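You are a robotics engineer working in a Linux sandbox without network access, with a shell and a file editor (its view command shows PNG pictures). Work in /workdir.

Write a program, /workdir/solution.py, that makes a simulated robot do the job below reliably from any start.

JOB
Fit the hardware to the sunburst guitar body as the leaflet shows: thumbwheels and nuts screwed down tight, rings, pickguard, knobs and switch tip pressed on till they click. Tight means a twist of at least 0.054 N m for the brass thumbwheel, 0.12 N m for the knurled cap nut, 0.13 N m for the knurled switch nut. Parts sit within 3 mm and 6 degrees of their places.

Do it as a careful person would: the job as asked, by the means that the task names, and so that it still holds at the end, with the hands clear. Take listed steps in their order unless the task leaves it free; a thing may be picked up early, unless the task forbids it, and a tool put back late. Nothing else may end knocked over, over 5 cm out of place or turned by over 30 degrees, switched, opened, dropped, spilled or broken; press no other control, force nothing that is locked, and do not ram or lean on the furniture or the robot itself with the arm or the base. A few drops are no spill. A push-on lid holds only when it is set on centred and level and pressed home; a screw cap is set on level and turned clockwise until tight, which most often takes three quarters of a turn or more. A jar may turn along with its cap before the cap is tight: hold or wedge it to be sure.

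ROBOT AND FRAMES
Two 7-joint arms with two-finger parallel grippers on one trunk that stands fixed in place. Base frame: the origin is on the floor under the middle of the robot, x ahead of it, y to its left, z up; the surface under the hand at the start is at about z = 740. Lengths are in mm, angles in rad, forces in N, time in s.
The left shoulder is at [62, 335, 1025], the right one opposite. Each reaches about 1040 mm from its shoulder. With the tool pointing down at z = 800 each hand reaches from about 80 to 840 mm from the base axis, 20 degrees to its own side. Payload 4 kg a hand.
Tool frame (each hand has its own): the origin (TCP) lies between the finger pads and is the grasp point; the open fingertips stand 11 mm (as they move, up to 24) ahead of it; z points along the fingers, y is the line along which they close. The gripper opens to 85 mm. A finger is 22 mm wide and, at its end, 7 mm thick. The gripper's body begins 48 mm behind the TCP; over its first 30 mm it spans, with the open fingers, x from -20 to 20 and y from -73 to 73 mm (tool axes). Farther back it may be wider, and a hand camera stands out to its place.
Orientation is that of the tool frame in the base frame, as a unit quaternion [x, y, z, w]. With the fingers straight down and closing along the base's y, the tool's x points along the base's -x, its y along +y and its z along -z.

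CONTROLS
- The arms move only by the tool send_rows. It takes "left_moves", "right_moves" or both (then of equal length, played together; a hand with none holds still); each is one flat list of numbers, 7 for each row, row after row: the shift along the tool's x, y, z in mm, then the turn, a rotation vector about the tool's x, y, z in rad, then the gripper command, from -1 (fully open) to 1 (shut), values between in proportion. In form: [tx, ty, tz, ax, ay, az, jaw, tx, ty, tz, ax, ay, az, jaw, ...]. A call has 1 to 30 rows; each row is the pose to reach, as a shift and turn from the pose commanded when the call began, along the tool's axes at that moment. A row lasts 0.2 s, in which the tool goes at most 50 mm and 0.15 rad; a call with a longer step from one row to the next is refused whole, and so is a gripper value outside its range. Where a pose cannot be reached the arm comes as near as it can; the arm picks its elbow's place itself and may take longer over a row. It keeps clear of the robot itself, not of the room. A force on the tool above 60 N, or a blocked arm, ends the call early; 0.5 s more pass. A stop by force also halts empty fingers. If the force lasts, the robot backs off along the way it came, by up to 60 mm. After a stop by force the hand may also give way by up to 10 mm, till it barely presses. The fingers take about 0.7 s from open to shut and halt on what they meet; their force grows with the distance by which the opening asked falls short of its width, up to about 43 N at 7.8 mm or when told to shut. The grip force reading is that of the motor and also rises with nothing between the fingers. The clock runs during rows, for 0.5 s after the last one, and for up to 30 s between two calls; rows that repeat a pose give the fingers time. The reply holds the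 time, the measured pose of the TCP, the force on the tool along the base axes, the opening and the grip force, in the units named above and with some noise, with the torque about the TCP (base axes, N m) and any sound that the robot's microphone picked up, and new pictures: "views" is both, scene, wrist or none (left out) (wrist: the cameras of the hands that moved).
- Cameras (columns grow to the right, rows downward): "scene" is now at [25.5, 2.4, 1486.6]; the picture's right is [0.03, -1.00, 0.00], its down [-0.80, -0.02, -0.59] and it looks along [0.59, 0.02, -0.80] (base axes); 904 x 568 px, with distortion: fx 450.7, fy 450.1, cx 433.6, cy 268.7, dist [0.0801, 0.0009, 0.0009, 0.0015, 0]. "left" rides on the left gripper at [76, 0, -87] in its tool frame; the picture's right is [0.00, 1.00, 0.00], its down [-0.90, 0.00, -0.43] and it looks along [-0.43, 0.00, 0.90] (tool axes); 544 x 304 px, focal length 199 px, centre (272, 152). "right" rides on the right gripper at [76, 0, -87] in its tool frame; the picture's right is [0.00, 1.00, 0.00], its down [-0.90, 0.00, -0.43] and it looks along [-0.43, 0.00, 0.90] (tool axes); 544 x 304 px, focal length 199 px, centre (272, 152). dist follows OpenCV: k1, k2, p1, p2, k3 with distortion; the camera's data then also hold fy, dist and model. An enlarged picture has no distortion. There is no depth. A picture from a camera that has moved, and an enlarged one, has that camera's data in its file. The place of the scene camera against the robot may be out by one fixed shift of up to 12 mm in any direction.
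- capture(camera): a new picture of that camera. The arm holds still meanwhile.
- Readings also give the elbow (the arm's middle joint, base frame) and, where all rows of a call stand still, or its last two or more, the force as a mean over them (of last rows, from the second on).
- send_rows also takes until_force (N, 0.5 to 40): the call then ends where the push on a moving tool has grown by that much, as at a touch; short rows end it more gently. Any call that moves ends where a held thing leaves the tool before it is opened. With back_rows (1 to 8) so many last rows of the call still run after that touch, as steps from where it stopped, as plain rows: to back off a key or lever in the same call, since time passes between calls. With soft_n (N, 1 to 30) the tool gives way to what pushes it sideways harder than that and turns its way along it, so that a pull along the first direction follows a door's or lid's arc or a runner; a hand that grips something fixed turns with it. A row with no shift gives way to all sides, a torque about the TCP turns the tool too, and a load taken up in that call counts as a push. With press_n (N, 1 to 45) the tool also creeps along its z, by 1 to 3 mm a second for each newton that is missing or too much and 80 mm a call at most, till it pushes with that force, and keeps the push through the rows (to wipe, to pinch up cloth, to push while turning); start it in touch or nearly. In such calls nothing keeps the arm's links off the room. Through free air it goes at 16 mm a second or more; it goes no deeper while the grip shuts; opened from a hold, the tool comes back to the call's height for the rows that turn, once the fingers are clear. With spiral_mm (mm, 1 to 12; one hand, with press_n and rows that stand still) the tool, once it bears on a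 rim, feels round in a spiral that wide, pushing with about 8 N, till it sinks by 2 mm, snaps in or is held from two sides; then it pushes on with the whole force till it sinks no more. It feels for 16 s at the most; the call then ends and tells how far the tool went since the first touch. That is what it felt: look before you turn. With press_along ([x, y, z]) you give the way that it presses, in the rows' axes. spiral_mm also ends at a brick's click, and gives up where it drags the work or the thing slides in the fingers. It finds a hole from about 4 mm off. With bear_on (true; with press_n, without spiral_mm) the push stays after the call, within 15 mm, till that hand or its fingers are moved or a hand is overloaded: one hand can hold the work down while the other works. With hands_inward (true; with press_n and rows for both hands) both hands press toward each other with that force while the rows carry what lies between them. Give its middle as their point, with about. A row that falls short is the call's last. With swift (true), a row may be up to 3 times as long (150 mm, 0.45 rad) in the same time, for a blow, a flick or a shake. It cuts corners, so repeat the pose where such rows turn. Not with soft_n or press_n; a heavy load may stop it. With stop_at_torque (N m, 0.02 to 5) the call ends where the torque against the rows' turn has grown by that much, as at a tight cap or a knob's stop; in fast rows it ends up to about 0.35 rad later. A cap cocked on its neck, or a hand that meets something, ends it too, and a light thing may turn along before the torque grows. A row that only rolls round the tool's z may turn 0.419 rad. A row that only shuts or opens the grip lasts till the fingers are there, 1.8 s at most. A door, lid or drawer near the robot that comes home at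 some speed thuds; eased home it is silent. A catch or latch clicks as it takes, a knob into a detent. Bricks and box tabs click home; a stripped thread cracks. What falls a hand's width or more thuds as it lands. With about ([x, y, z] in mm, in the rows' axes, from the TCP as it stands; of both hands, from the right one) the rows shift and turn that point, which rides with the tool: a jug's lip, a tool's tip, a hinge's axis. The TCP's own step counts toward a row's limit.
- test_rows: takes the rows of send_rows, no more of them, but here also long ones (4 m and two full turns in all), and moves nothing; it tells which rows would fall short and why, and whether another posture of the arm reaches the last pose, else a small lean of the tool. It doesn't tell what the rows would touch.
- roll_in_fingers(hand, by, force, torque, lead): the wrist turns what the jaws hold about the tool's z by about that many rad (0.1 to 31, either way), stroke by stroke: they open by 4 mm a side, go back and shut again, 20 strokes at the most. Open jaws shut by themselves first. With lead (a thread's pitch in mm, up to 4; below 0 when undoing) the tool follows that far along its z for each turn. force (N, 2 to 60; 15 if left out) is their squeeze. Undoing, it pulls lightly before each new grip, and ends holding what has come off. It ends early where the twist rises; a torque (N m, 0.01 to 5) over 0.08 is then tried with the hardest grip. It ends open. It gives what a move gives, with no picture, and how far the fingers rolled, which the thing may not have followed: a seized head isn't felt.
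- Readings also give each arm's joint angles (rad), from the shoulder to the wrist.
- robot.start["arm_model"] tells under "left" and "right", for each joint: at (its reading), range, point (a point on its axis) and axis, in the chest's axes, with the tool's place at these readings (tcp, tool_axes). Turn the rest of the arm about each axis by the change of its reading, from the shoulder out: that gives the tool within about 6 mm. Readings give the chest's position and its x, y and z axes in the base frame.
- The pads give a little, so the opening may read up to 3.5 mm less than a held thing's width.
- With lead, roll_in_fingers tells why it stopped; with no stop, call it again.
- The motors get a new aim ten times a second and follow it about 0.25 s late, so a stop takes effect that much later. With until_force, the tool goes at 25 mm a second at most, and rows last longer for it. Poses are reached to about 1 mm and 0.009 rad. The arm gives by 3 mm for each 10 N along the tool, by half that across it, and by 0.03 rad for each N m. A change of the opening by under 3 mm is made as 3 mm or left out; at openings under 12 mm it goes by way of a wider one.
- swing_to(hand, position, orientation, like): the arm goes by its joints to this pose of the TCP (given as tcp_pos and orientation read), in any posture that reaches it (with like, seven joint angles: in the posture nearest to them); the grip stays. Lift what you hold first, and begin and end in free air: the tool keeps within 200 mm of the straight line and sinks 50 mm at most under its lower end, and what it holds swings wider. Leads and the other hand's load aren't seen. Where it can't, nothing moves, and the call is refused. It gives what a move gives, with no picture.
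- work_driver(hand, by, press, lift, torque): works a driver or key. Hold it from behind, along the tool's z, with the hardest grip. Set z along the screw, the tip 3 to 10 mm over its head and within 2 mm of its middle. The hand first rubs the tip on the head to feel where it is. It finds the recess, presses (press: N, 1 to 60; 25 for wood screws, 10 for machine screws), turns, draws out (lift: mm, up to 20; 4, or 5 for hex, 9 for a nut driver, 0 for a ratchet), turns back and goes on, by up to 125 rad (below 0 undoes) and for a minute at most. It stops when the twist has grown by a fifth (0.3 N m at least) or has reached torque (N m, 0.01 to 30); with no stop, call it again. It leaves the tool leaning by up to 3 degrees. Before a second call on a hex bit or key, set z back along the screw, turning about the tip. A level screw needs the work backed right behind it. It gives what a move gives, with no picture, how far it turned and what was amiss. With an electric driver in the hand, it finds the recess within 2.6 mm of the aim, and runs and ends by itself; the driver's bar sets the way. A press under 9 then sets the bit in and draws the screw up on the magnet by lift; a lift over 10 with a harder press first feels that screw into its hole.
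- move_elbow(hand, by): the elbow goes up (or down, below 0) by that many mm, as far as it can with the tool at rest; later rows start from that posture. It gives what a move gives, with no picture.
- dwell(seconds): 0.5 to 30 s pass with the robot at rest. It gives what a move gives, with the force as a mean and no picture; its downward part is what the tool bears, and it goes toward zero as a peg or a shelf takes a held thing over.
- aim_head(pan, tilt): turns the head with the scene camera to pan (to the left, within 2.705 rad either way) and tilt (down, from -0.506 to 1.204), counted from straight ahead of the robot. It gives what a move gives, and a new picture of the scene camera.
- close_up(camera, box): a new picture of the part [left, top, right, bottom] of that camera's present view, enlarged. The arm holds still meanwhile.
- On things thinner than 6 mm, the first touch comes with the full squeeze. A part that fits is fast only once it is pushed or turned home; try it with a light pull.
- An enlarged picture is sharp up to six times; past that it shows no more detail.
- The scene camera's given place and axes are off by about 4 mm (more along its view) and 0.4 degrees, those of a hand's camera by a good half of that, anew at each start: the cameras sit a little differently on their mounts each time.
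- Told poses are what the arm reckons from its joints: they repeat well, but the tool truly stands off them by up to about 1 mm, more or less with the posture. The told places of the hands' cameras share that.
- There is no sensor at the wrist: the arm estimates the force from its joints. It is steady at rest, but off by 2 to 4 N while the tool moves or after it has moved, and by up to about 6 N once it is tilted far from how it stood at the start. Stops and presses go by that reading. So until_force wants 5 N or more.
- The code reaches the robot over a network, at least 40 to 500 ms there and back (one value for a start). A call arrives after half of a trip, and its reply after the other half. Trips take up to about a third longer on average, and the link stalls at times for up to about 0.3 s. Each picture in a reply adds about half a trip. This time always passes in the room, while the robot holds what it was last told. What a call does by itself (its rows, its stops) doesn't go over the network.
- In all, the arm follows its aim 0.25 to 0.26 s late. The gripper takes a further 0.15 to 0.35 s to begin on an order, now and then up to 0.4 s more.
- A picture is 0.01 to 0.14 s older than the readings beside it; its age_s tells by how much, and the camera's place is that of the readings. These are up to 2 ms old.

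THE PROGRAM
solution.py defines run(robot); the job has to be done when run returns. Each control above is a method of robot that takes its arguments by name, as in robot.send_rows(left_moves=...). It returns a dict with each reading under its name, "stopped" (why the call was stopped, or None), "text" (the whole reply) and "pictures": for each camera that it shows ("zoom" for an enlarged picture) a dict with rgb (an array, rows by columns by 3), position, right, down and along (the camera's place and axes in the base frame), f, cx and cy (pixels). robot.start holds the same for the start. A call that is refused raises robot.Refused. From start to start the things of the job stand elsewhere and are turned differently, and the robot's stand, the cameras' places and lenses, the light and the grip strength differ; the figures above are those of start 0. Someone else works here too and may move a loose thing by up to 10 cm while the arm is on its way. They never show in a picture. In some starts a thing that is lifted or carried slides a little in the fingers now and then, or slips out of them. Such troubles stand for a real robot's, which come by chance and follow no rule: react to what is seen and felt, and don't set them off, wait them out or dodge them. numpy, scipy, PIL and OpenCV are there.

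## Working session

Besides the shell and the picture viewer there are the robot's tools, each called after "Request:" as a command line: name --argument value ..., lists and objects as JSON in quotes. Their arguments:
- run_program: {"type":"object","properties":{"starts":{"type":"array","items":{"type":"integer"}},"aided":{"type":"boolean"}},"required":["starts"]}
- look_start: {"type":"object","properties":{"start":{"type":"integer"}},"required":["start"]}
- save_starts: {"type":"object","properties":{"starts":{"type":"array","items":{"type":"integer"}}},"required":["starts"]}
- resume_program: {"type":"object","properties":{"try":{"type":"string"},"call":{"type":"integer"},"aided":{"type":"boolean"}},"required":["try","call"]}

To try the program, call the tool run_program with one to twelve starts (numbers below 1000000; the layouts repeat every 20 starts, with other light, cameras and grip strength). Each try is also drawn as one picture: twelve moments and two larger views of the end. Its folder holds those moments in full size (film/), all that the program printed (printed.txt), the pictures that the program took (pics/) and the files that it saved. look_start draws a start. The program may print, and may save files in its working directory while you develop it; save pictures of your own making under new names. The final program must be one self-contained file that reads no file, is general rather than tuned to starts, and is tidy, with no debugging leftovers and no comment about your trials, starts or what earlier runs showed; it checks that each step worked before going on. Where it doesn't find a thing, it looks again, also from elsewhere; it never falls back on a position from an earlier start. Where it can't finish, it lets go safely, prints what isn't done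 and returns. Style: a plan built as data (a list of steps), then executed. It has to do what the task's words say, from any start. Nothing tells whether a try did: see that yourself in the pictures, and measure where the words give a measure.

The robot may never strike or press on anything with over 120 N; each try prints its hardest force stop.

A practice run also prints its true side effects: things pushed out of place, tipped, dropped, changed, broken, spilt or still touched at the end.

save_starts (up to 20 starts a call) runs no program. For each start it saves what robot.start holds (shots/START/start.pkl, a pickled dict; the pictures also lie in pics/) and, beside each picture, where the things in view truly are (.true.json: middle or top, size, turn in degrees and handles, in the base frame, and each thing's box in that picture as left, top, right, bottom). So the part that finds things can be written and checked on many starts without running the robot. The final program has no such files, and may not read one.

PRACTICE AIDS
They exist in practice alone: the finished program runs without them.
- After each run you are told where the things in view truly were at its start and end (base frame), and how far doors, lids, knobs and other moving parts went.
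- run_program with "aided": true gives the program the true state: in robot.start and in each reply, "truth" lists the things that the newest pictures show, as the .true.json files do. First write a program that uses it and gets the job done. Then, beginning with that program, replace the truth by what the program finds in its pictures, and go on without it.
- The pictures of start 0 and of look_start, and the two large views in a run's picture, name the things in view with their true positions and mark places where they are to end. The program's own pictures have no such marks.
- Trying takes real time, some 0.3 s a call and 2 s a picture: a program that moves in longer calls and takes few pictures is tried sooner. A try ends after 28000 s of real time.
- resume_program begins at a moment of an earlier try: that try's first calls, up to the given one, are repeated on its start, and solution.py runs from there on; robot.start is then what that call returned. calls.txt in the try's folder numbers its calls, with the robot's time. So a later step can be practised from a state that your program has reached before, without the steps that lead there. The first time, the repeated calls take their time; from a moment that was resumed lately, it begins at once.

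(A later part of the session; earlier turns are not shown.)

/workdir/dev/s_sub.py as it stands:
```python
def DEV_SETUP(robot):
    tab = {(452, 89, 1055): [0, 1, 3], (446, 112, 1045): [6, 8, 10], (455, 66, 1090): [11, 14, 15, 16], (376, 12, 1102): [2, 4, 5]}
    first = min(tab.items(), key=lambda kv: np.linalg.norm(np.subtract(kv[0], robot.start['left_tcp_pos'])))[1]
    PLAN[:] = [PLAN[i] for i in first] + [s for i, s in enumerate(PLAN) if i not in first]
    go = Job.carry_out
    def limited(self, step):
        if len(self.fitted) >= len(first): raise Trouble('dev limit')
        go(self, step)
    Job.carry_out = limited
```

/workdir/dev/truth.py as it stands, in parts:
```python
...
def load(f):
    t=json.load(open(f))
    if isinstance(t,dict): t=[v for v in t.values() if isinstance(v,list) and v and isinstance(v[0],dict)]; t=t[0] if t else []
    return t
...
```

```bash
cd /workdir/runs; sed -n '/STEP cap nut (41/,+4p' 016_start0/log.txt | cut -c1-150; echo == 10; grep -B3 -A6 "no room for" 016_start10/log.txt | cut -c1-150; grep -A32 "STEP pickup ring" 016_start10/log.txt | cut -c1-150; echo == 16;  grep -A24 "STEP pickup ring" 016_start16/log.txt | cut -c1-150; echo == 7; grep -A4 "STEP tailp" 016_start7/log.txt | cut -c1-150;  echo == 17; grep -A2 "STEP bridge" 016_start17/log.txt | cut -c1-150; grep -B6 -A3 "is stuck" 016_start17/log.txt | cut -c1-150
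```

```text
[282 713s] STEP cap nut (41, 151) real 1223
[286 720s]    locate cap nut [ 524.7 -488.   739.8] t0 off [ 1. -0. -0.] sup 0.54 2s
[286 720s]    locate switch washer [ 541.4 -493.9  756.7] t108 off [17. -5. 10.] sup 0.60 2s
[289 726s]    spot_parts cap n[ -63 -263] 2s
[293 734s]    locate cap nut [ 492.7 -258.6  749.7] t20 off [2. 2. 1.] sup 0.19 2s
== 10
[154 426s] STEP tailpiece (0, 151) real 688
[158 432s]    locate tailpiece [ 621.  -360.8  747.6] t18 off [-5.  7.  7.] sup 0.72 1s
[158 432s]    plan direct right cost 0.44 tips [ 0.  10.   2.4] pitch 0 pick tilt 18 1s
[158 432s] !! TROUBLE no room for the right hand
[164 444s]    inspect shift [ 0.52  1.8  -1.9 ] turn [-0. -0.  0.] sup 0.19
[168 450s]    locate tailpiece [ 621.  -361.1  747.8] t17 off [-0. -0.  0.] sup 0.73 1s
[168 450s]    plan direct right cost 0.30 tips [ 0.  -0.   1.7] pitch 0 pick tilt 17 0s
[170 454s]    pick shift [-0.23  0.63  0.02] turn [-0. -0. -0.] sup 0.76
[180 472s]    insert shift [-0.04  0.2   0.  ] turn [-0.  0. -0.] sup 0.72
[181 472s]    refit_held d [ 0.15 -0.37 -0.  ] turn [ 0.   0.  -0.1] sup 0.74 0s
[416 1018s] STEP pickup ring (0, 46.9) real 1808
[420 1023s]    locate pickup ring [467.7 422.7 747.8] t0 off [ 2.  2. -0.] sup 0.86 2s
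[420 1023s]    plan direct left cost 0.19 tips [ 0.  -0.   2.6] pitch 0 pick tilt 0 1s
[422 1029s]    pick shift [ 0.26 -0.52 -0.01] turn [0.1 0.  0. ] sup 0.83
[429 1047s]     l  [438.7 117.1 883.4] F [-1.3, 0.7, 0.1] w 4.50 el 1395 ['stop 19 : the held thing left the tool; the commanded pose i']
[429 1047s] !! TROUBLE the pickup ring slipped from the fingers
[436 1056s]    inspect shift [-1.59  0.64 -1.7 ] turn [ 0.2 -0.4  0.2] sup 0.39
[442 1070s]     l until30 [451.5  46.5 806.9] F [-4.7, 2.3, 20.1] w 42.90 el 1346 
[446 1081s]     l until40 [452.   47.3 807.6] F [-6.5, 5.5, 32.7] w 39.90 el 1347 
[447 1082s]     l  [451.2  48.  819.7] F [-1.4, 0.0, 0.0] w 42.30 el 1353 ['stop 4 : the held thing left the tool; the commanded pose is']
[447 1082s] !! TROUBLE stopped in row 4 (left hand): the held thing left the tool; the commanded pose is now the measured one
[454 1091s]    inspect shift [-1.89  1.   -2.14] turn [0.  0.5 0.5] sup 0.37
[460 1106s]     l until30 [451.7  46.7 807.5] F [-3.3, 4.4, 23.2] w 39.60 el 1347 
[461 1108s]     l  [450.5  49.2 815.6] F [-1.1, 0.6, 0.4] w 42.30 el 1352 ['stop 4 : the held thing left the tool; the commanded pose is']
[461 1108s] !! TROUBLE stopped in row 4 (left hand): the held thing left the tool; the commanded pose is now the measured one
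[468 1116s]    inspect shift [-1.08  1.68  2.18] turn [0.2 0.6 0.3] sup 0.36
[474 1130s]     l until30 [451.9  47.9 807.2] F [-2.8, 1.8, 12.4] w 42.30 el 1347 
[478 1142s]     l until40 [451.8  46.9 807.6] F [-4.7, 4.6, 22.5] w 39.60 el 1347 
[479 1143s]     l  [451.3  48.2 822.3] F [-0.2, 0.9, -0.5] w 42.30 el 1355 ['stop 4 : the held thing left the tool; the commanded pose is']
[479 1143s] !! TROUBLE stopped in row 4 (left hand): the held thing left the tool; the commanded pose is now the measured one
[486 1151s]    inspect shift [-2.57  0.94 -2.41] turn [0.1 0.1 0.3] sup 0.39
[492 1166s]     l until30 [450.8  46.2 807.5] F [-3.7, 2.3, 20.2] w 39.60 el 1348 
[493 1167s]     l  [450.   49.3 816.3] F [-1.0, -0.7, 0.2] w 42.00 el 1353 ['stop 3 : the held thing left the tool; the commanded pose is']
[493 1167s] !! TROUBLE stopped in row 3 (left hand): the held thing left the tool; the commanded pose is now the measured one
[500 1176s]    inspect shift [-2.63  0.67 -2.18] turn [0.  0.2 0.5] sup 0.39
[506 1191s]     l until30 [450.2  46.4 807.5] F [-1.7, 2.2, 21.2] w 39.60 el 1348 
[507 1192s]     l  [449.6  49.1 816.6] F [1.6, 0.2, -0.9] w 42.30 el 1353 ['stop 3 : the held thing left the tool; the commanded pose is']
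[507 1192s] !! TROUBLE stopped in row 3 (left hand): the held thing left the tool; the commanded pose is now the measured one
[514 1201s]    inspect shift [-1.01  1.99  2.81] turn [ 0.3  0.  -0. ] sup 0.36
[520 1215s]     l until30 [451.7  48.2 807.1] F [-2.0, 2.0, 10.9] w 42.90 el 1348 
[524 1226s]     l until40 [452.1  47.6 807.6] F [-4.4, 3.1, 21.7] w 39.30 el 1348 
[525 1228s]     l  [451.3  49.5 822.2] F [-0.2, 0.8, 0.2] w 41.10 el 1356 ['stop 4 : the held thing left the tool; the commanded pose is']
[525 1228s] !! TROUBLE stopped in row 4 (left hand): the held thing left the tool; the commanded pose is now the measured one
== 16
[410 982s] STEP pickup ring (0, 46.9) real 1673
[414 989s]    locate pickup ring [575.8 404.5 739.9] t0 off [-1.  3. -0.] sup 0.87 1s
[414 989s]    plan direct left cost 1.07 tips [-0.   0.   5.4] pitch 0 pick tilt 6 3s
[416 996s]    pick shift [ 0.12  0.1  -0.15] turn [-0.1 -0.  -0. ] sup 0.90
[420 1004s] !! TROUBLE the fingers did not close on the pickup ring
[427 1014s]    inspect shift [-0.21  3.97 -2.06] turn [ 0.2  0.1 -0.5] sup 0.38
[433 1031s]     l until30 [553.5 -52.1 807.9] F [-4.7, 1.5, 15.8] w 39.70 el 1263 
[437 1043s]     l until40 [553.7 -52.5 803.5] F [-5.6, 1.7, 18.9] w 55.00 el 1264 
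[438 1044s]     l  [552.9 -49.1 816. ] F [-1.4, -0.1, 0.2] w 42.90 el 1268 ['stop 4 : the held thing left the tool; the commanded pose is']
[438 1044s] !! TROUBLE stopped in row 4 (left hand): the held thing left the tool; the commanded pose is now the measured one
[445 1052s]    inspect shift [-2.73  1.25 -2.11] turn [0.  0.1 0.5] sup 0.39
[451 1066s]     l until30 [551.1 -53.3 807.3] F [-4.7, 1.7, 14.5] w 43.20 el 1263 
[455 1077s]     l until40 [551.4 -53.7 808. ] F [-6.4, 6.9, 22.4] w 38.40 el 1264 
[461 1085s]    inspect shift [-3.23  1.46 -1.89] turn [-0.3  0.1  0.8] sup 0.39
[467 1099s]     l until30 [551.4 -53.6 807.6] F [-4.6, 2.3, 15.4] w 40.60 el 1262 
[468 1100s]     l  [549.  -52.2 816.6] F [-1.5, 0.8, -2.0] w 42.90 el 1268 ['stop 3 : the held thing left the tool; the commanded pose is']
[468 1100s] !! TROUBLE stopped in row 3 (left hand): the held thing left the tool; the commanded pose is now the measured one
[475 1108s]    inspect shift [-3.25  1.22 -1.92] turn [-0.2 -0.2  0.5] sup 0.41
[481 1124s]     l until30 [551.5 -54.2 808. ] F [-5.6, 2.3, 13.4] w 38.10 el 1263 
[485 1135s]     l until40 [550.8 -55.3 807.6] F [-6.8, 4.6, 23.5] w 39.70 el 1263 
[486 1137s]     l  [549.5 -52.9 821.3] F [-2.3, 0.0, -1.6] w 40.60 el 1270 ['stop 5 : the held thing left the tool; the commanded pose is']
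[486 1137s] !! TROUBLE stopped in row 5 (left hand): the held thing left the tool; the commanded pose is now the measured one
[493 1144s]    inspect shift [-2.69  1.05 -1.98] turn [0.1 0.1 0.5] sup 0.41
[499 1158s]     l until30 [550.5 -53.6 807.1] F [-3.8, 2.1, 13.7] w 43.20 el 1264 
[503 1170s]     l until40 [551.2 -55.3 807.4] F [-6.1, 3.1, 20.7] w 41.30 el 1264 
== 7
[155 500s] STEP tailpiece (0, 151) real 794
[161 514s]    locate tailpiece [ 883.  -218.4  739.9] t0 off [ 0. -0. -0.] sup 0.77 2s
[161 514s] !! TROUBLE no way to take hold of the tailpiece
[168 535s]    inspect shift [-0.34  0.19  3.84] turn [-0.1  0.  -0.1] sup 0.17
[173 546s]    locate tailpiece [ 883.  -218.3  740. ] t0 off [-0.  0.  0.] sup 0.77 2s
== 17
[185 483s] STEP bridge (0, 101) real 780
[189 488s]    locate bridge [ 688.9 -371.4  740. ] t0 off [ 5.  1. -0.] sup 0.74 2s
[189 488s] !! TROUBLE no way to take hold of the bridge
[279 698s] !! TROUBLE no way to take hold of the bridge
[285 716s]    inspect shift [ 0.44 -0.7  -1.64] turn [-0.1  0.  -0.4] sup 0.18
[289 721s]    locate bridge [ 688.6 -371.2  740. ] t0 off [-0.  0.  0.] sup 0.74 2s
[289 721s]    plan direct right cost 1.98 tips [ -0.  -20.    6.5] pitch 0 pick tilt 11 6s
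[291 731s]    pick shift [ 0.14 -1.52 -0.07] turn [-0.  -0.1 -0. ] sup 0.72
[296 740s]     r until12 [ 669.2 -366.1  773.7] F [-1.3, 1.0, 2.0] w 5.90 el 1237 ['stop 3 : the force on the tool passed its limit at 60 N (the']
[296 740s] !! TROUBLE the bridge is stuck
[303 750s]    inspect shift [ 1.4   3.72 -0.8 ] turn [-0.  -0.  -0.3] sup 0.18
[307 756s]    locate bridge [ 689.3 -373.2  739.9] t0 off [ 1. -2. -0.] sup 0.74 2s
[307 756s] !! TROUBLE no way to take hold of the bridge
```

```bash
cd /workdir/dev; cat src/*.py - > ../solution.py <<'E'
def run(robot):
    np.set_printoptions(precision=2,suppress=True,linewidth=200)
    print([l for l in robot.start['text'].split('\n') if 'reach' in l or 'joint' in l or 'elbow' in l or 'orient' in l])
    S=robot.start
    for h in('left','right'): print(h,S[h+'_joint angles'],S[h+'_elbow'],S[h+'_tcp_pos'],S[h+'_orientation'])
    r=robot.move_elbow(hand='right',by=200); print(r['right_joint angles'],r['right_elbow'],r['right_tcp_pos'],r['t']-S['t'],[l for l in r['text'].split('\n') if 'elbow ' in l])
E
python3 - <<'E'
import pickle
s=pickle.load(open('/workdir/shots/4/start.pkl','rb'))
for h in('left','right'):
    print(h,{k:v for k,v in s['arm_model'][h].items()})
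E
sed -n 10,18p ../runs/016_start4/calls.txt
```

```text
left {'at': [0.47525, 0.65904, -0.19059, 0.84352, 0.11676, 1.64637, 2.52444], 'range': [[-3.05433, 3.05433], [-2.19911, 2.19911], [-3.05433, 3.05433], [0.03491, 2.53073], [-3.05433, 3.05433], [-2.04204, 2.04204], [-3.05433, 3.05433]], 'point': [[60.0, 330.0, -128.4], [62.5, 334.8, 0.0], [179.9, 281.5, 166.3], [290.8, 217.4, 333.4], [456.5, 92.0, 350.0], [542.5, 30.7, 358.1], [542.5, 30.4, 190.7]], 'axis': [[0.0, 0.0, -1.0], [0.4575, 0.8892, 0.0], [0.5445, -0.2802, 0.7906], [0.5824, 0.8046, -0.116], [0.8129, -0.5774, 0.0764], [0.5791, 0.8153, 0.0001], [0.0008, -0.0004, -1.0]], 'slides': [False, False, False, False, False, False, False], 'tcp': [542.6, 30.4, 48.6], 'tool_axes': [[-1.0, 0.0005, -0.0008], [0.0005, 1.0, -0.0004], [0.0008, -0.0004, -1.0]]}
right {'at': [2.12913, -0.67422, 1.43257, 1.68791, 0.66567, 1.56382, 2.40035], 'range': [[-3.05433, 3.05433], [-2.19911, 2.19911], [-3.05433, 3.05433], [0.03491, 2.53073], [-3.05433, 3.05433], [-2.04204, 2.04204], [-3.05433, 3.05433]], 'point': [[60.0, -330.0, -128.4], [64.6, -327.2, 0.0], [139.5, -435.2, 164.4], [205.7, -542.8, 332.6], [356.4, -398.7, 335.4], [434.6, -327.2, 334.7], [434.5, -326.9, 167.3]], 'axis': [[0.0, 0.0, 1.0], [-0.8482, -0.5297, 0.0], [-0.3307, 0.5295, -0.7812], [-0.5267, 0.5833, 0.6183], [-0.7391, -0.6736, 0.0059], [-0.6736, 0.7391, 0.0009], [-0.0002, -0.0013, 1.0]], 'slides': [False, False, False, False, False, False, False], 'tcp': [434.5, -326.7, 25.2], 'tool_axes': [[-1.0, 0.0021, -0.0002], [0.0021, 1.0, 0.0013], [0.0002, 0.0013, -1.0]]}
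10 35.1 s send_rows
11 35.3 s close_up
12 42.2 s send_rows
13 45.7 s send_rows
14 45.9 s close_up
15 50.3 s send_rows
16 50.5 s close_up
17 52.3 s send_rows
18 53.3 s send_rows
```

Request:
resume_program --try "016_start4" --call 17 --aided true

```text
start 4: the program ran to its end; ended at 54 s after 1 calls; force stops 0; side effects: none; picture: runs/017_start4/film.png
truly, at the start (base frame, mm): chrome pickup middle [785.0, 223.0, 752.0], turned 167.0 degrees; chrome pickup middle [545.0, 410.0, 752.0], turned 86.0 degrees; saddle bridge middle [669.0, -369.0, 755.0], turned 127.0 degrees; tailpiece bar middle [801.0, -374.0, 746.0], turned 132.0 degrees; switch washer middle [560.0, -375.0, 756.0], turned -90.0 degrees; pickup ring middle [581.0, 310.0, 752.0], turned -70.0 degrees; pickup ring middle [457.0, 349.0, 752.0], turned 8.0 degrees; black pickguard middle [676.0, 272.0, 757.0], turned -90.0 degrees; brass thumbwheel middle [500.0, -420.0, 757.0], turned -90.0 degrees; knurled cap nut middle [426.0, -565.0, 746.0], turned 131.0 degrees; brass thumbwheel middle [500.0, -365.0, 757.0], turned -90.0 degrees; knurled cap nut middle [480.0, -317.0, 748.0], turned 2.0 degrees; gold volume knob middle [515.0, -566.0, 748.0], turned 5.0 degrees; gold volume knob middle [684.0, -484.0, 756.0], turned -93.0 degrees; black tone knob middle [400.0, -519.0, 752.0], turned -2.0 degrees; knurled switch nut middle [560.0, -430.0, 758.0], turned -90.0 degrees
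truly, at the end (base frame, mm): chrome pickup middle [785.0, 223.0, 752.0], turned 167.0 degrees; chrome pickup middle [545.0, 410.0, 752.0], turned 86.0 degrees; saddle bridge middle [669.0, -369.0, 755.0], turned 127.0 degrees; tailpiece bar middle [801.0, -374.0, 746.0], turned 132.0 degrees; switch washer middle [560.0, -375.0, 756.0], turned -90.0 degrees; pickup ring middle [581.0, 310.0, 752.0], turned -70.0 degrees; pickup ring middle [457.0, 349.0, 752.0], turned 8.0 degrees; black pickguard middle [676.0, 272.0, 757.0], turned -90.0 degrees; brass thumbwheel middle [500.0, -420.0, 757.0], turned -90.0 degrees; brass thumbwheel middle [500.0, -365.0, 757.0], turned -90.0 degrees; knurled cap nut middle [480.0, -317.0, 748.0], turned 2.0 degrees; gold volume knob middle [684.0, -484.0, 756.0], turned -93.0 degrees; black tone knob middle [400.0, -519.0, 752.0], turned -2.0 degrees; knurled switch nut middle [560.0, -430.0, 758.0], turned -90.0 degrees; switch tip middle [815.0, -466.0, 749.0], turned -96.0 degrees; sunburst guitar body middle [553.0, -80.0, 777.0], turned -90.0 degrees
['left_orientation: [0.398, 0.917, 0.001, -0.002]', 'left_joint angles: [0.456, 0.316, 1.321, 1.696, -0.309, 1.374, -1.408]', 'left_elbow: [187.0, 279.1, 1422.9]', 'right_orientation: [0.987, 0.163, 0.0, -0.004]', 'right_joint angles: [3.058, -1.232, 1.648, 1.419, 1.222, 1.543, -0.991]', 'right_elbow: [454.1, -351.0, 1170.1]', 'right hand out of reach, approached as far as the arm can: row 4 (row 4: joint 1 at its end (1 is at the shoulder); short by 3.0 mm and 0.035 rad)', "right joints allow a turn about the tool's z of: [2.094, -4.014]"]
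left [0.456, 0.316, 1.321, 1.696, -0.309, 1.374, -1.408] [187.0, 279.1, 1422.9] [379.1, 519.6, 1050.0] [0.398, 0.917, 0.001, -0.002]
right [3.058, -1.232, 1.648, 1.419, 1.222, 1.543, -0.991] [454.1, -351.0, 1170.1] [530.5, -43.7, 859.9] [0.987, 0.163, 0.0, -0.004]
[3.058, -1.218, 1.669, 1.419, 1.206, 1.527, -0.981] [452.1, -349.8, 1176.1] [530.8, -44.0, 860.4] 1.2000000000000028 []
```

```bash
cd /workdir/dev; ls; wc -l src/*.py; cat build.sh r.sh tail.py s_none.py mk_setup.py
```

```text
arm0.py
build.sh
cal.py
exp_head.py
fit0.py
last.sh
lib0.py
load.py
measure_body.py
measure_parts.py
mk_setup.py
pk.py
r.sh
runview.py
s_none.py
s_sub.py
s_watch.py
sheet.py
src
t_parts.py
t_scene.py
tail.py
truth.py
tune.py
wheelz.py
   73 src/00_head.py
   68 src/10_view.py
  158 src/20_fit.py
  100 src/30_parts.py
   65 src/40_locate.py
  160 src/50_survey.py
  200 src/60_arm.py
   78 src/70_grasp.py
  128 src/80_cell.py
  331 src/90_job.py
 1361 total
#!/bin/bash
# build.sh [setup.py]: dev build with tail; without argument the final build
cd /workdir/dev
if [ -n "$1" ]; then cat src/*.py tail.py $1 > ../solution.py; else cat src/*.py > ../solution.py; fi
python3 -m py_compile ../solution.py && wc -l ../solution.py; rm -rf ../__pycache__
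#!/bin/bash
cd /workdir/dev; export OMP_NUM_THREADS=1; PYTHONPATH=/workdir/dev:$PYTHONPATH python3 "$@"


# ======================================================================== DEV ONLY
import os, pickle, sys, time, traceback
np.set_printoptions(precision=2, suppress=True, linewidth=220)
class D: watch = False; n = 0; log = None; job = None; fits = []; truth = {}; t0 = time.time()
def log(*a):
    D.log.write('[%d %.0fs] ' % (D.n, D.job.link.state['t'] if D.job else 0) + ' '.join(('%.2f' % x if isinstance(x, (float, np.floating)) else str(x)) for x in a) + '\n'); D.log.flush()
def brief(p): return '%s t%.0f' % (p[:3, 3].round(1), np.degrees(tilt_of(p)))
_call = Link.call
def call(self, control, **a):
    D.n += 1; r = _call(self, control, **a)
    for p in (r.get('pictures') or {}).values(): p['n'] = D.n
    for t in r.get('truth') or []:
        if 'centre' in t: D.truth.setdefault(D.n, []).append(t)
    h = next((k[:-6] for k in a if k.endswith('_moves')), None)
    odd = [l[:150] for l in r['text'].split('\n') if l.startswith(('heard', 'stopped')) or 'reach' in l or 'spiral' in l or 'touch' in l]
    opts = {k: v for k, v in a.items() if not k.endswith('_moves')}
    if h and D.watch and len(a[h + '_moves']) == 28 * 7 and not opts:
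        q = getattr(self.robot, 'capture')(camera=h); D.n += 1; tcp = np.array(r[h + '_tcp_pos'])
        T = [t for t in q.get('truth') or [] if 'centre' in t and t['size'][1] < 22 and np.hypot(*(tcp - t['centre'])[:2]) < 8]
        log('    stroke', tcp, [(t['centre'], t['yaw']) for t in T][:1])
    odd = [l.replace('stopped in row', 'stop').replace('(right hand)', '').replace('(left hand)', '').replace('tool went since the first touch', '')[:60] for l in odd]
    if h and (odd or set(opts) - {'until_force'} or opts.get('until_force') == 7 or opts.get('until_force', 0) > 20): log('   ', h[0], '%s%s' % ((list(opts)[0][:5], list(opts.values())[0]) if opts else ('', '')), np.array(r[h + '_tcp_pos']), 'F', r[h + '_ft_force'], 'w', r[h + '_gripper_width'], 'el', round(r[h + '_elbow'][2]), odd or '')
    return r
Link.call = call
_vinit = View.__init__
def vinit(self, picture, *a, **k): _vinit(self, picture, *a, **k); self.n = picture.get('n', 0)
View.__init__ = vinit
def vsave(v): return dict(n=v.n, f=v.f, centre=v.centre, told=v.told, camera=v.camera)
def wrapfit(name, show):
    f = globals()[name]
    def g(*a, **k):
        t = time.time(); r = f(*a, **k)
        sv = lambda x: vsave(x) if isinstance(x, View) else x.name if isinstance(x, Kind) else [sv(y) for y in x] if isinstance(x, (list, tuple)) else x
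        D.fits.append((name, D.n, sv(a), k, sv(r), sys._getframe(1).f_code.co_name)); pickle.dump((D.fits, D.truth), open('fits.pkl', 'wb'))
        s = show(a, r)
        if s: log('  ', name, s, '%.0fs' % (time.time() - t))
        return r
    globals()[name] = g
_search = search
def search(*a, **k):
    who = sys._getframe(1).f_code.co_name; r = _search(*a, **k)
    if who in ('pick', 'insert', 'inspect', 'find_body'):
        D.fits.append(('search', D.n, [a[0].astype('f4'), [vsave(v) for v in a[1]], a[2]], k, r, who))
        log('  ', who, 'shift', (r[0] - a[2][0])[:3, 3], 'turn', np.degrees(turn_of(inverse(a[2][0]) @ r[0])).round(1), 'sup', r[1])
    return r
wrapfit('locate', lambda a, r: '%s %s off %s sup %.2f' % (a[0].name, brief(r[0]), (a[0].middle(r[0]) - a[2]).round(0), r[1]))
wrapfit('refit_held', lambda a, r: 'd %s turn %s sup %.2f' % ((inverse(a[2]) @ r[0])[:3, 3], np.degrees(turn_of(inverse(a[2]) @ r[0])).round(1), r[1]))
wrapfit('calibrate', lambda a, r: 'mount %s %s body %s %.1f sup %.2f' % (r[0][:3, 3], (1e3 * turn_of(r[0])).round(0), r[1][:3, 3], 1e3 * turn_of(r[1])[2], r[2]))
wrapfit('spot_parts', lambda a, r: ' '.join('%s%s' % (p.kind.name.replace('switch ', '')[:5], p.pose[:2, 3].round().astype(int)) for p in r))
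_plan = Job.plan_move
def plan_move(self, part, seat):
    t = time.time(); g, d = _plan(self, part, seat); tl = lambda p: np.degrees(tilt_of(p @ POINT_DOWN))
    log('   plan', 'direct' if d else 'RELAY ' + brief(g.goal), g.arm.name, 'cost', g.cost, 'tips', carry(g.grasp, (0, 0, fingertips(part.kind.width))).round(1), 'pitch %.0f pick tilt %.0f' % (tl(g.grasp), tl(g.pick)), '%.0fs' % (time.time() - t)); return g, d
Job.plan_move = plan_move
_tinit = Trouble.__init__
def tinit(self, *a): _tinit(self, *a); log('!! TROUBLE', str(a[0])[:200])
Trouble.__init__ = tinit
_carry_out = Job.carry_out
def carry_out(self, step):
    log('STEP', step.kind.name, step.spot, 'real %.0f' % (time.time() - D.t0))
    pickle.dump(dict(n=D.n, body=self.body, bis=self.body_in_scene, mounts=[a.mount for a in self.arms], loose=[(k.name, p) for k, p in self.loose]), open('state%02d.pkl' % len(self.fitted), 'wb'))
    _carry_out(self, step)
Job.carry_out = carry_out
_jinit = Job.__init__
def jinit(self, robot, plan): _jinit(self, robot, plan); D.job = self
Job.__init__ = jinit
_run = run
def run(robot):
    D.log = open('log.txt', 'w')
    try:
        DEV_SETUP(robot); _run(robot); log('END left', len(D.job.todo), 'real %.0f' % (time.time() - D.t0))
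    except Exception:
        log(traceback.format_exc()); print(traceback.format_exc()[-400:])
    pickle.dump((D.fits, D.truth), open('fits.pkl', 'wb'))
def DEV_SETUP(robot): pass
# usage: mk_setup.py "0:0,1,2 3:6,7" -> s_sub.py ; each start does only those plan steps (others stay known as loose)
import sys,pickle
tab={}
for item in sys.argv[1].split():
    s,steps=item.split(':')
    st=pickle.load(open(f'/workdir/shots/{s}/start.pkl','rb'))
    tab[tuple(round(v) for v in st['left_tcp_pos'])]=[int(x) for x in steps.split(',') if x]
open('/workdir/dev/s_sub.py','w').write('''def DEV_SETUP(robot):
    tab = %r
    first = min(tab.items(), key=lambda kv: np.linalg.norm(np.subtract(kv[0], robot.start['left_tcp_pos'])))[1]
    PLAN[:] = [PLAN[i] for i in first] + [s for i, s in enumerate(PLAN) if i not in first]
    go = Job.carry_out
    def limited(self, step):
        if len(self.fitted) >= len(first): raise Trouble('dev limit')
        go(self, step)
    Job.carry_out = limited
''' % tab)
```

```bash
cd /workdir/dev/src; cat 00_head.py 10_view.py 20_fit.py
```

```text
import re
from collections import Counter, namedtuple
from functools import lru_cache
from itertools import product

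import cv2
import numpy as np
from scipy.optimize import least_squares
from scipy.spatial.transform import Rotation

UP = np.array([0.0, 0.0, 1.0])
TABLE = 740.0


# ---------------------------------------------------------------- geometry

def unit(v):
    v = np.asarray(v, float)
    return v / (np.linalg.norm(v, axis=-1, keepdims=True) + 1e-12)


def dot(a, b):
    return (a * b).sum(-1)


def square(v, axis):
    """The direction nearest to v that is square to the axis."""
    return unit(v - axis * dot(v, axis)[..., None])


def frame(shift=(0, 0, 0), turn=(0, 0, 0)):
    """A 4 x 4 pose from a shift and a rotation vector."""
    pose = np.eye(4)
    pose[:3, :3] = cv2.Rodrigues(np.array(turn, float))[0]
    pose[:3, 3] = shift
    return pose


def spin(angle):
    return frame(turn=(0, 0, angle))


def moved(pose, shift):
    return frame(shift) @ pose


def carry(pose, points):
    return np.asarray(points, float) @ pose[:3, :3].T + pose[:3, 3]


def inverse(pose):
    return np.linalg.inv(pose)


def turn_of(pose):
    return Rotation.from_matrix(pose[:3, :3]).as_rotvec()


def tilt_of(pose):
    return float(np.arccos(np.clip(pose[2, 2], -1, 1)))


def gap(a, b):
    """Distance and angle between two poses."""
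    return np.linalg.norm(a[:3, 3] - b[:3, 3]), np.linalg.norm(turn_of(inverse(a) @ b))


def hull(points):
    """The convex outline of points as seen from above."""
    return cv2.convexHull(points[:, :2].astype(np.float32))[:, 0]


POINT_DOWN = frame(turn=(np.pi, 0, 0))


# ---------------------------------------------------------------- pictures

CAMERA_AT = (76.0, 0.0, -87.0)
EDGE_BINS = 8


class View:
    """A picture with its camera; tool and mount refine the place of a hand camera."""

    def __init__(self, picture, tool=None, mount=np.eye(4)):
        self.rgb = picture["rgb"]
        self.f = picture["f"]
        self.centre = np.array([picture["cx"], picture["cy"]]) - 0.5
        axes = np.array([picture[k] for k in ("right", "down", "along")]).T
        origin = picture["position"] if tool is None else carry(tool, CAMERA_AT)
        self.told = frame(origin, Rotation.from_matrix(axes).as_rotvec())
        self.camera = self.told @ mount
        self.smooth = cv2.GaussianBlur(20 * np.sqrt(self.rgb.astype(np.float32) + 8), (0, 0), 0.8)

    def pixels(self, seen):
        """Pixels of points that are given in the camera's axes."""
        return seen[..., :2] / np.maximum(seen[..., 2:], 1.0) * self.f + self.centre

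    def project(self, points):
        return self.pixels(carry(inverse(self.camera), points))

    def box_round(self, seen, margin):
        """The part of the picture that holds points, given in the camera's axes, with a margin in mm."""
        size = np.array(self.rgb.shape[1::-1])
        corners = np.vstack([self.pixels(seen + (k * margin, k * margin, 0)) for k in (-1, 1)])
        low, high = np.clip([corners.min(0), corners.max(0)], 0, size)
        half = np.maximum(high - low, size / 6) / 2
        middle = np.clip((low + high) / 2, half, size - half)
        return [int(round(v)) for v in (*(middle - half), *(middle + half))]

    def covers(self, pixels, margin=3):
        return ((pixels > margin) & (pixels < np.array(self.rgb.shape[1::-1]) - 1 - margin)).all(-1)

    def sample(self, image, pixels):
        return cv2.remap(image, pixels.astype(np.float32), None, cv2.INTER_LINEAR, borderMode=cv2.BORDER_REPLICATE)

    def nearest_edges(self, pixels, normals, reach):
        """For each pixel, the offset along its normal to the likeliest edge, and that edge's weight."""
        offsets = np.arange(-reach - 1, reach + 1.01, 0.5)
        line = pixels[:, None] + offsets[:, None] * normals[:, None]
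        along = normals[:, None, ::-1] * [1, -1]
        colours = sum(self.sample(self.smooth, line + k * along) for k in (-1.5, 0, 1.5)) / 3
        slope = np.linalg.norm(colours[:, 2:] - colours[:, :-2], axis=2)
        before, here, after = slope[:, :-2], slope[:, 1:-1], slope[:, 2:]
        peaks = here * (here >= before) * (here > after)
        offsets = offsets[2:-2]
        best = np.arange(len(pixels)), (np.sqrt(peaks) * np.exp(-(offsets / reach) ** 2)).argmax(1)
        bend = np.minimum(before[best] - 2 * here[best] + after[best], -1e-6)
        offset = offsets[best[1]] + np.clip(0.25 * (before[best] - after[best]) / bend, -0.5, 0.5)
        return offset, peaks[best] ** 2 / (peaks[best] ** 2 + 25) * self.covers(pixels)

    def edge_maps(self, scale):
        """Edge strength of the shrunk picture, one map for each direction of the normal."""
        small = cv2.resize(self.smooth, None, fx=scale, fy=scale, interpolation=cv2.INTER_AREA)
        gx, gy = (cv2.Sobel(small, cv2.CV_32F, dx, 1 - dx) / 8 for dx in (1, 0))
        total = np.sqrt((gx ** 2 + gy ** 2).sum(2)) + 1e-3
        maps = []
        for angle in np.arange(EDGE_BINS) * np.pi / EDGE_BINS:
            slope = np.linalg.norm(gx * np.cos(angle) + gy * np.sin(angle), axis=2)
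            maps.append(cv2.GaussianBlur((slope / total) ** 6 * slope / (slope + 6), (0, 0), 1.0))
        return np.array(maps, np.float32)


# ---------------------------------------------------------------- edge models
# A model is an array of edge samples: point, tangent, the normals of the two faces
# that meet there, and a flag for a mere limb of a round face.

def rim(core, spacing, step):
    """Feet on a convex core outline with their outward normals, and which of them lie on a bend."""
    core = np.array(core, float)
    if len(core) == 1:
        angles = np.arange(0, 2 * np.pi - 1e-6, step / 2)
        return np.repeat(core, len(angles), 0), angles, np.full(len(angles), step / 2)
    samples = []
    for a, b, c in zip(core, np.roll(core, -1, 0), np.roll(core, -2, 0)):
        out, onward = (np.arctan2(-v[0], v[1]) for v in (b - a, c - b))
        count = max(1, round(np.linalg.norm(b - a) / spacing))
        samples += [(*(a + (b - a) * (i + 0.5) / count), out, 0) for i in range(count)]
        bend = (onward - out) % (2 * np.pi)
        count = max(1, round(bend / step / 2))
        samples += [(*b, out + bend * (i + 0.5) / count, bend / count) for i in range(count)]
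    samples = np.array(samples)
    return samples[:, :2], samples[:, 2], samples[:, 3]


def swept(core, profile, spacing=3.0, step=np.pi / 12):
    """Edges of the solid whose section at each (radius, height) is the core grown by that radius.

    The profile runs with the solid on its left; its first and last points only give the end faces.
    """
    feet, angles, bends = rim(core, spacing, step)
    profile = np.array(profile, float)
    runs = unit(np.diff(profile, axis=0))

    def lifted(r, z, turn=0.0):
        return np.c_[r * np.cos(angles + turn), r * np.sin(angles + turn), np.full(len(angles), z)]

    base, edges = np.c_[feet, np.zeros(len(feet))], []
    for i in range(1, len(profile) - 1):
        faces = [lifted(dz, -dr) for dr, dz in runs[i - 1:i + 1]]
        edges.append(np.c_[base + lifted(*profile[i]), lifted(1, 0, np.pi / 2), faces[0], faces[1], 0 * angles])
        if i < len(profile) - 2:
            (dr, dz), count = runs[i], int(np.linalg.norm(profile[i + 1] - profile[i]) / spacing * 2)
            for k in (np.arange(count) + 0.5) / max(count, 1):
                point = base + lifted(*(profile[i] + k * (profile[i + 1] - profile[i])))
                sides = [lifted(dz, -dr, turn) for turn in (-bends / 2, bends / 2)]
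                edges.append(np.c_[point, lifted(dr, dz), sides[0], sides[1], 1 + 0 * angles][bends > 0])
    return np.vstack(edges)


def marking(core, radius, z, facing=1, spacing=3.0, step=np.pi / 4):
    """The outline of a hole or patch on a face that looks up (1) or down (-1)."""
    edges = swept(core, [(radius + 1, z), (radius, z), (radius - 1, z)], spacing, step)
    edges[:, [8, 11]] = facing
    return edges


def box(x, y):
    return [(x, -y), (x, y), (-x, y), (-x, -y)]


def posed_edges(edges, pose):
    vectors = edges[:, 3:12].reshape(-1, 3) @ pose[:3, :3].T
    return np.c_[carry(pose, edges[:, :3]), vectors.reshape(-1, 9), edges[:, 12]]


def in_sight(edges, seen):
    """The edge samples that show when the model stands at pose seen in a camera's axes."""
    to_eye = inverse(seen)[:3, 3] - edges[:, :3]
    first, second = ((edges[:, i:i + 3] * to_eye).sum(1) > 0 for i in (6, 9))
    return edges[np.where(edges[:, 12] > 0, first != second, first | second)]


def drawn(edges, seen, view):
    """Pixels of edge samples and their normals in the picture."""
    pixels = view.pixels(carry(seen, edges[:, :3]))
    along = unit(view.pixels(carry(seen, edges[:, :3] + 0.1 * edges[:, 3:6])) - pixels)
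    return pixels, along[:, ::-1] * [-1, 1]


# ---------------------------------------------------------------- fitting models to pictures

def refine(edges, views, stand, spread, reaches=(8, 5, 3, 2, 2)):
    """Fit the numbers x that lay the model on the pictures' edges.

    stand(x) gives the model's pose in each view's camera axes; x is expected within spread of zero.
    Returns x and the share of the model's edges that the pictures bear out.
    """
    spread = np.array(spread, float)
    x = np.zeros(len(spread))
    for reach in reaches:
        found = []
        for view, seen in zip(views, stand(x)):
            shown = in_sight(edges, seen)
            pixels, normals = drawn(shown, seen, view)
            inside = view.covers(pixels)
            if inside.sum() < 10:
                return x, 0.0
            pixels, normals = pixels[inside], normals[inside]
            offsets, weights = view.nearest_edges(pixels, normals, reach)
            found.append((shown[inside, :3], pixels + offsets[:, None] * normals, normals, weights))

        def misses(at):
            return np.concatenate([((view.pixels(carry(seen, points)) - goals) * across).sum(1)
                                   for view, seen, (points, goals, across, _) in zip(views, stand(at), found)])

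        weights, miss = np.concatenate([f[3] for f in found]), misses(x)
        slopes = np.array([misses(x + 1e-3 * change) - miss for change in np.diag(spread)]).T * 1e3
        step = np.zeros(len(x))
        for _ in range(5):
            trust = weights / (1 + ((miss + slopes @ step) / max(0.6, reach / 4)) ** 2)
            normal = slopes.T @ (slopes * trust[:, None]) + 4 * np.eye(len(x))
            step = np.linalg.solve(normal, -slopes.T @ (trust * miss) - 4 * x / spread)
        x = x + step * spread
    return x, float(np.mean(weights * np.exp(-((miss + slopes @ step) / 1.5) ** 2)))


def settle(edges, views, pose, spread, reaches=(8, 5, 3, 2, 2)):
    """The pose near the given one, by spread along and about its own axes, that fits best."""
    seen = [inverse(view.camera) @ pose for view in views]
    x, support = refine(edges, views, lambda x: [s @ frame(x[:3], x[3:]) for s in seen], spread, reaches)
    return pose @ frame(x[:3], x[3:]), support


def lattice(reach, step, rises=(0,)):
    """Level shifts within reach, at each of the rises."""
    marks = np.arange(-(reach // step), reach // step + 1) * step
    return np.array([(x, y, z) for x in marks for y in marks if np.hypot(x, y) <= reach for z in rises], float)


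def scan(edges, view, poses, shifts, grain):
    """How much edge the picture, seen at about grain mm a pixel, has under each pose with each shift."""
    back = inverse(view.camera)
    depth = np.clip(carry(back @ poses[0], edges[:, :3])[:, 2].mean(), 100, None)
    scale = min(1.0, depth / view.f / grain)
    maps = np.pad(view.edge_maps(scale), ((0, 0), (1, 1), (0, 0)))
    rows, stack = maps.shape[1], np.vstack(maps)
    steps = (shifts @ back[:3, :3].T).T.astype(np.float32)[:, None]
    cx, cy = ((view.centre + 0.5) * scale - 0.5).astype(np.float32)
    scores = np.zeros((len(poses), len(shifts)))
    for i, pose in enumerate(poses):
        shown = in_sight(edges, back @ pose)
        shown = shown[view.covers(view.pixels(carry(back @ pose, shown[:, :3])))]
        shown = shown[::len(shown) // min(400, max(90, 3000 // len(poses))) + 1]
        if len(shown) >= 10:
            normals = drawn(shown, back @ pose, view)[1]
            bins = np.round(np.arctan2(normals[:, 1], normals[:, 0]) / np.pi * EDGE_BINS) % EDGE_BINS
            x, y, z = carry(back @ pose, shown[:, :3]).T.astype(np.float32)[:, :, None] + steps
            zoom = np.float32(view.f * scale) / z
            down = np.clip(y * zoom + (cy + 1), 0, rows - 1) + (rows * bins[:, None]).astype(np.float32)
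            scores[i] = cv2.remap(stack, x * zoom + cx, down, cv2.INTER_LINEAR).mean(0)
    return scores


def search(edges, views, poses, shifts, grain, spread, keep=1):
    """Try the poses with all shifts and settle the most promising. Returns the best pose and its support."""
    scores = sum(scan(edges, view, poses, shifts, grain) for view in views)
    starts = [moved(poses[i], shifts[scores[i].argmax()]) for i in np.argsort(-scores.max(1))[:keep]]
    return max((settle(edges, views, start, spread) for start in starts), key=lambda fit: fit[1])
```

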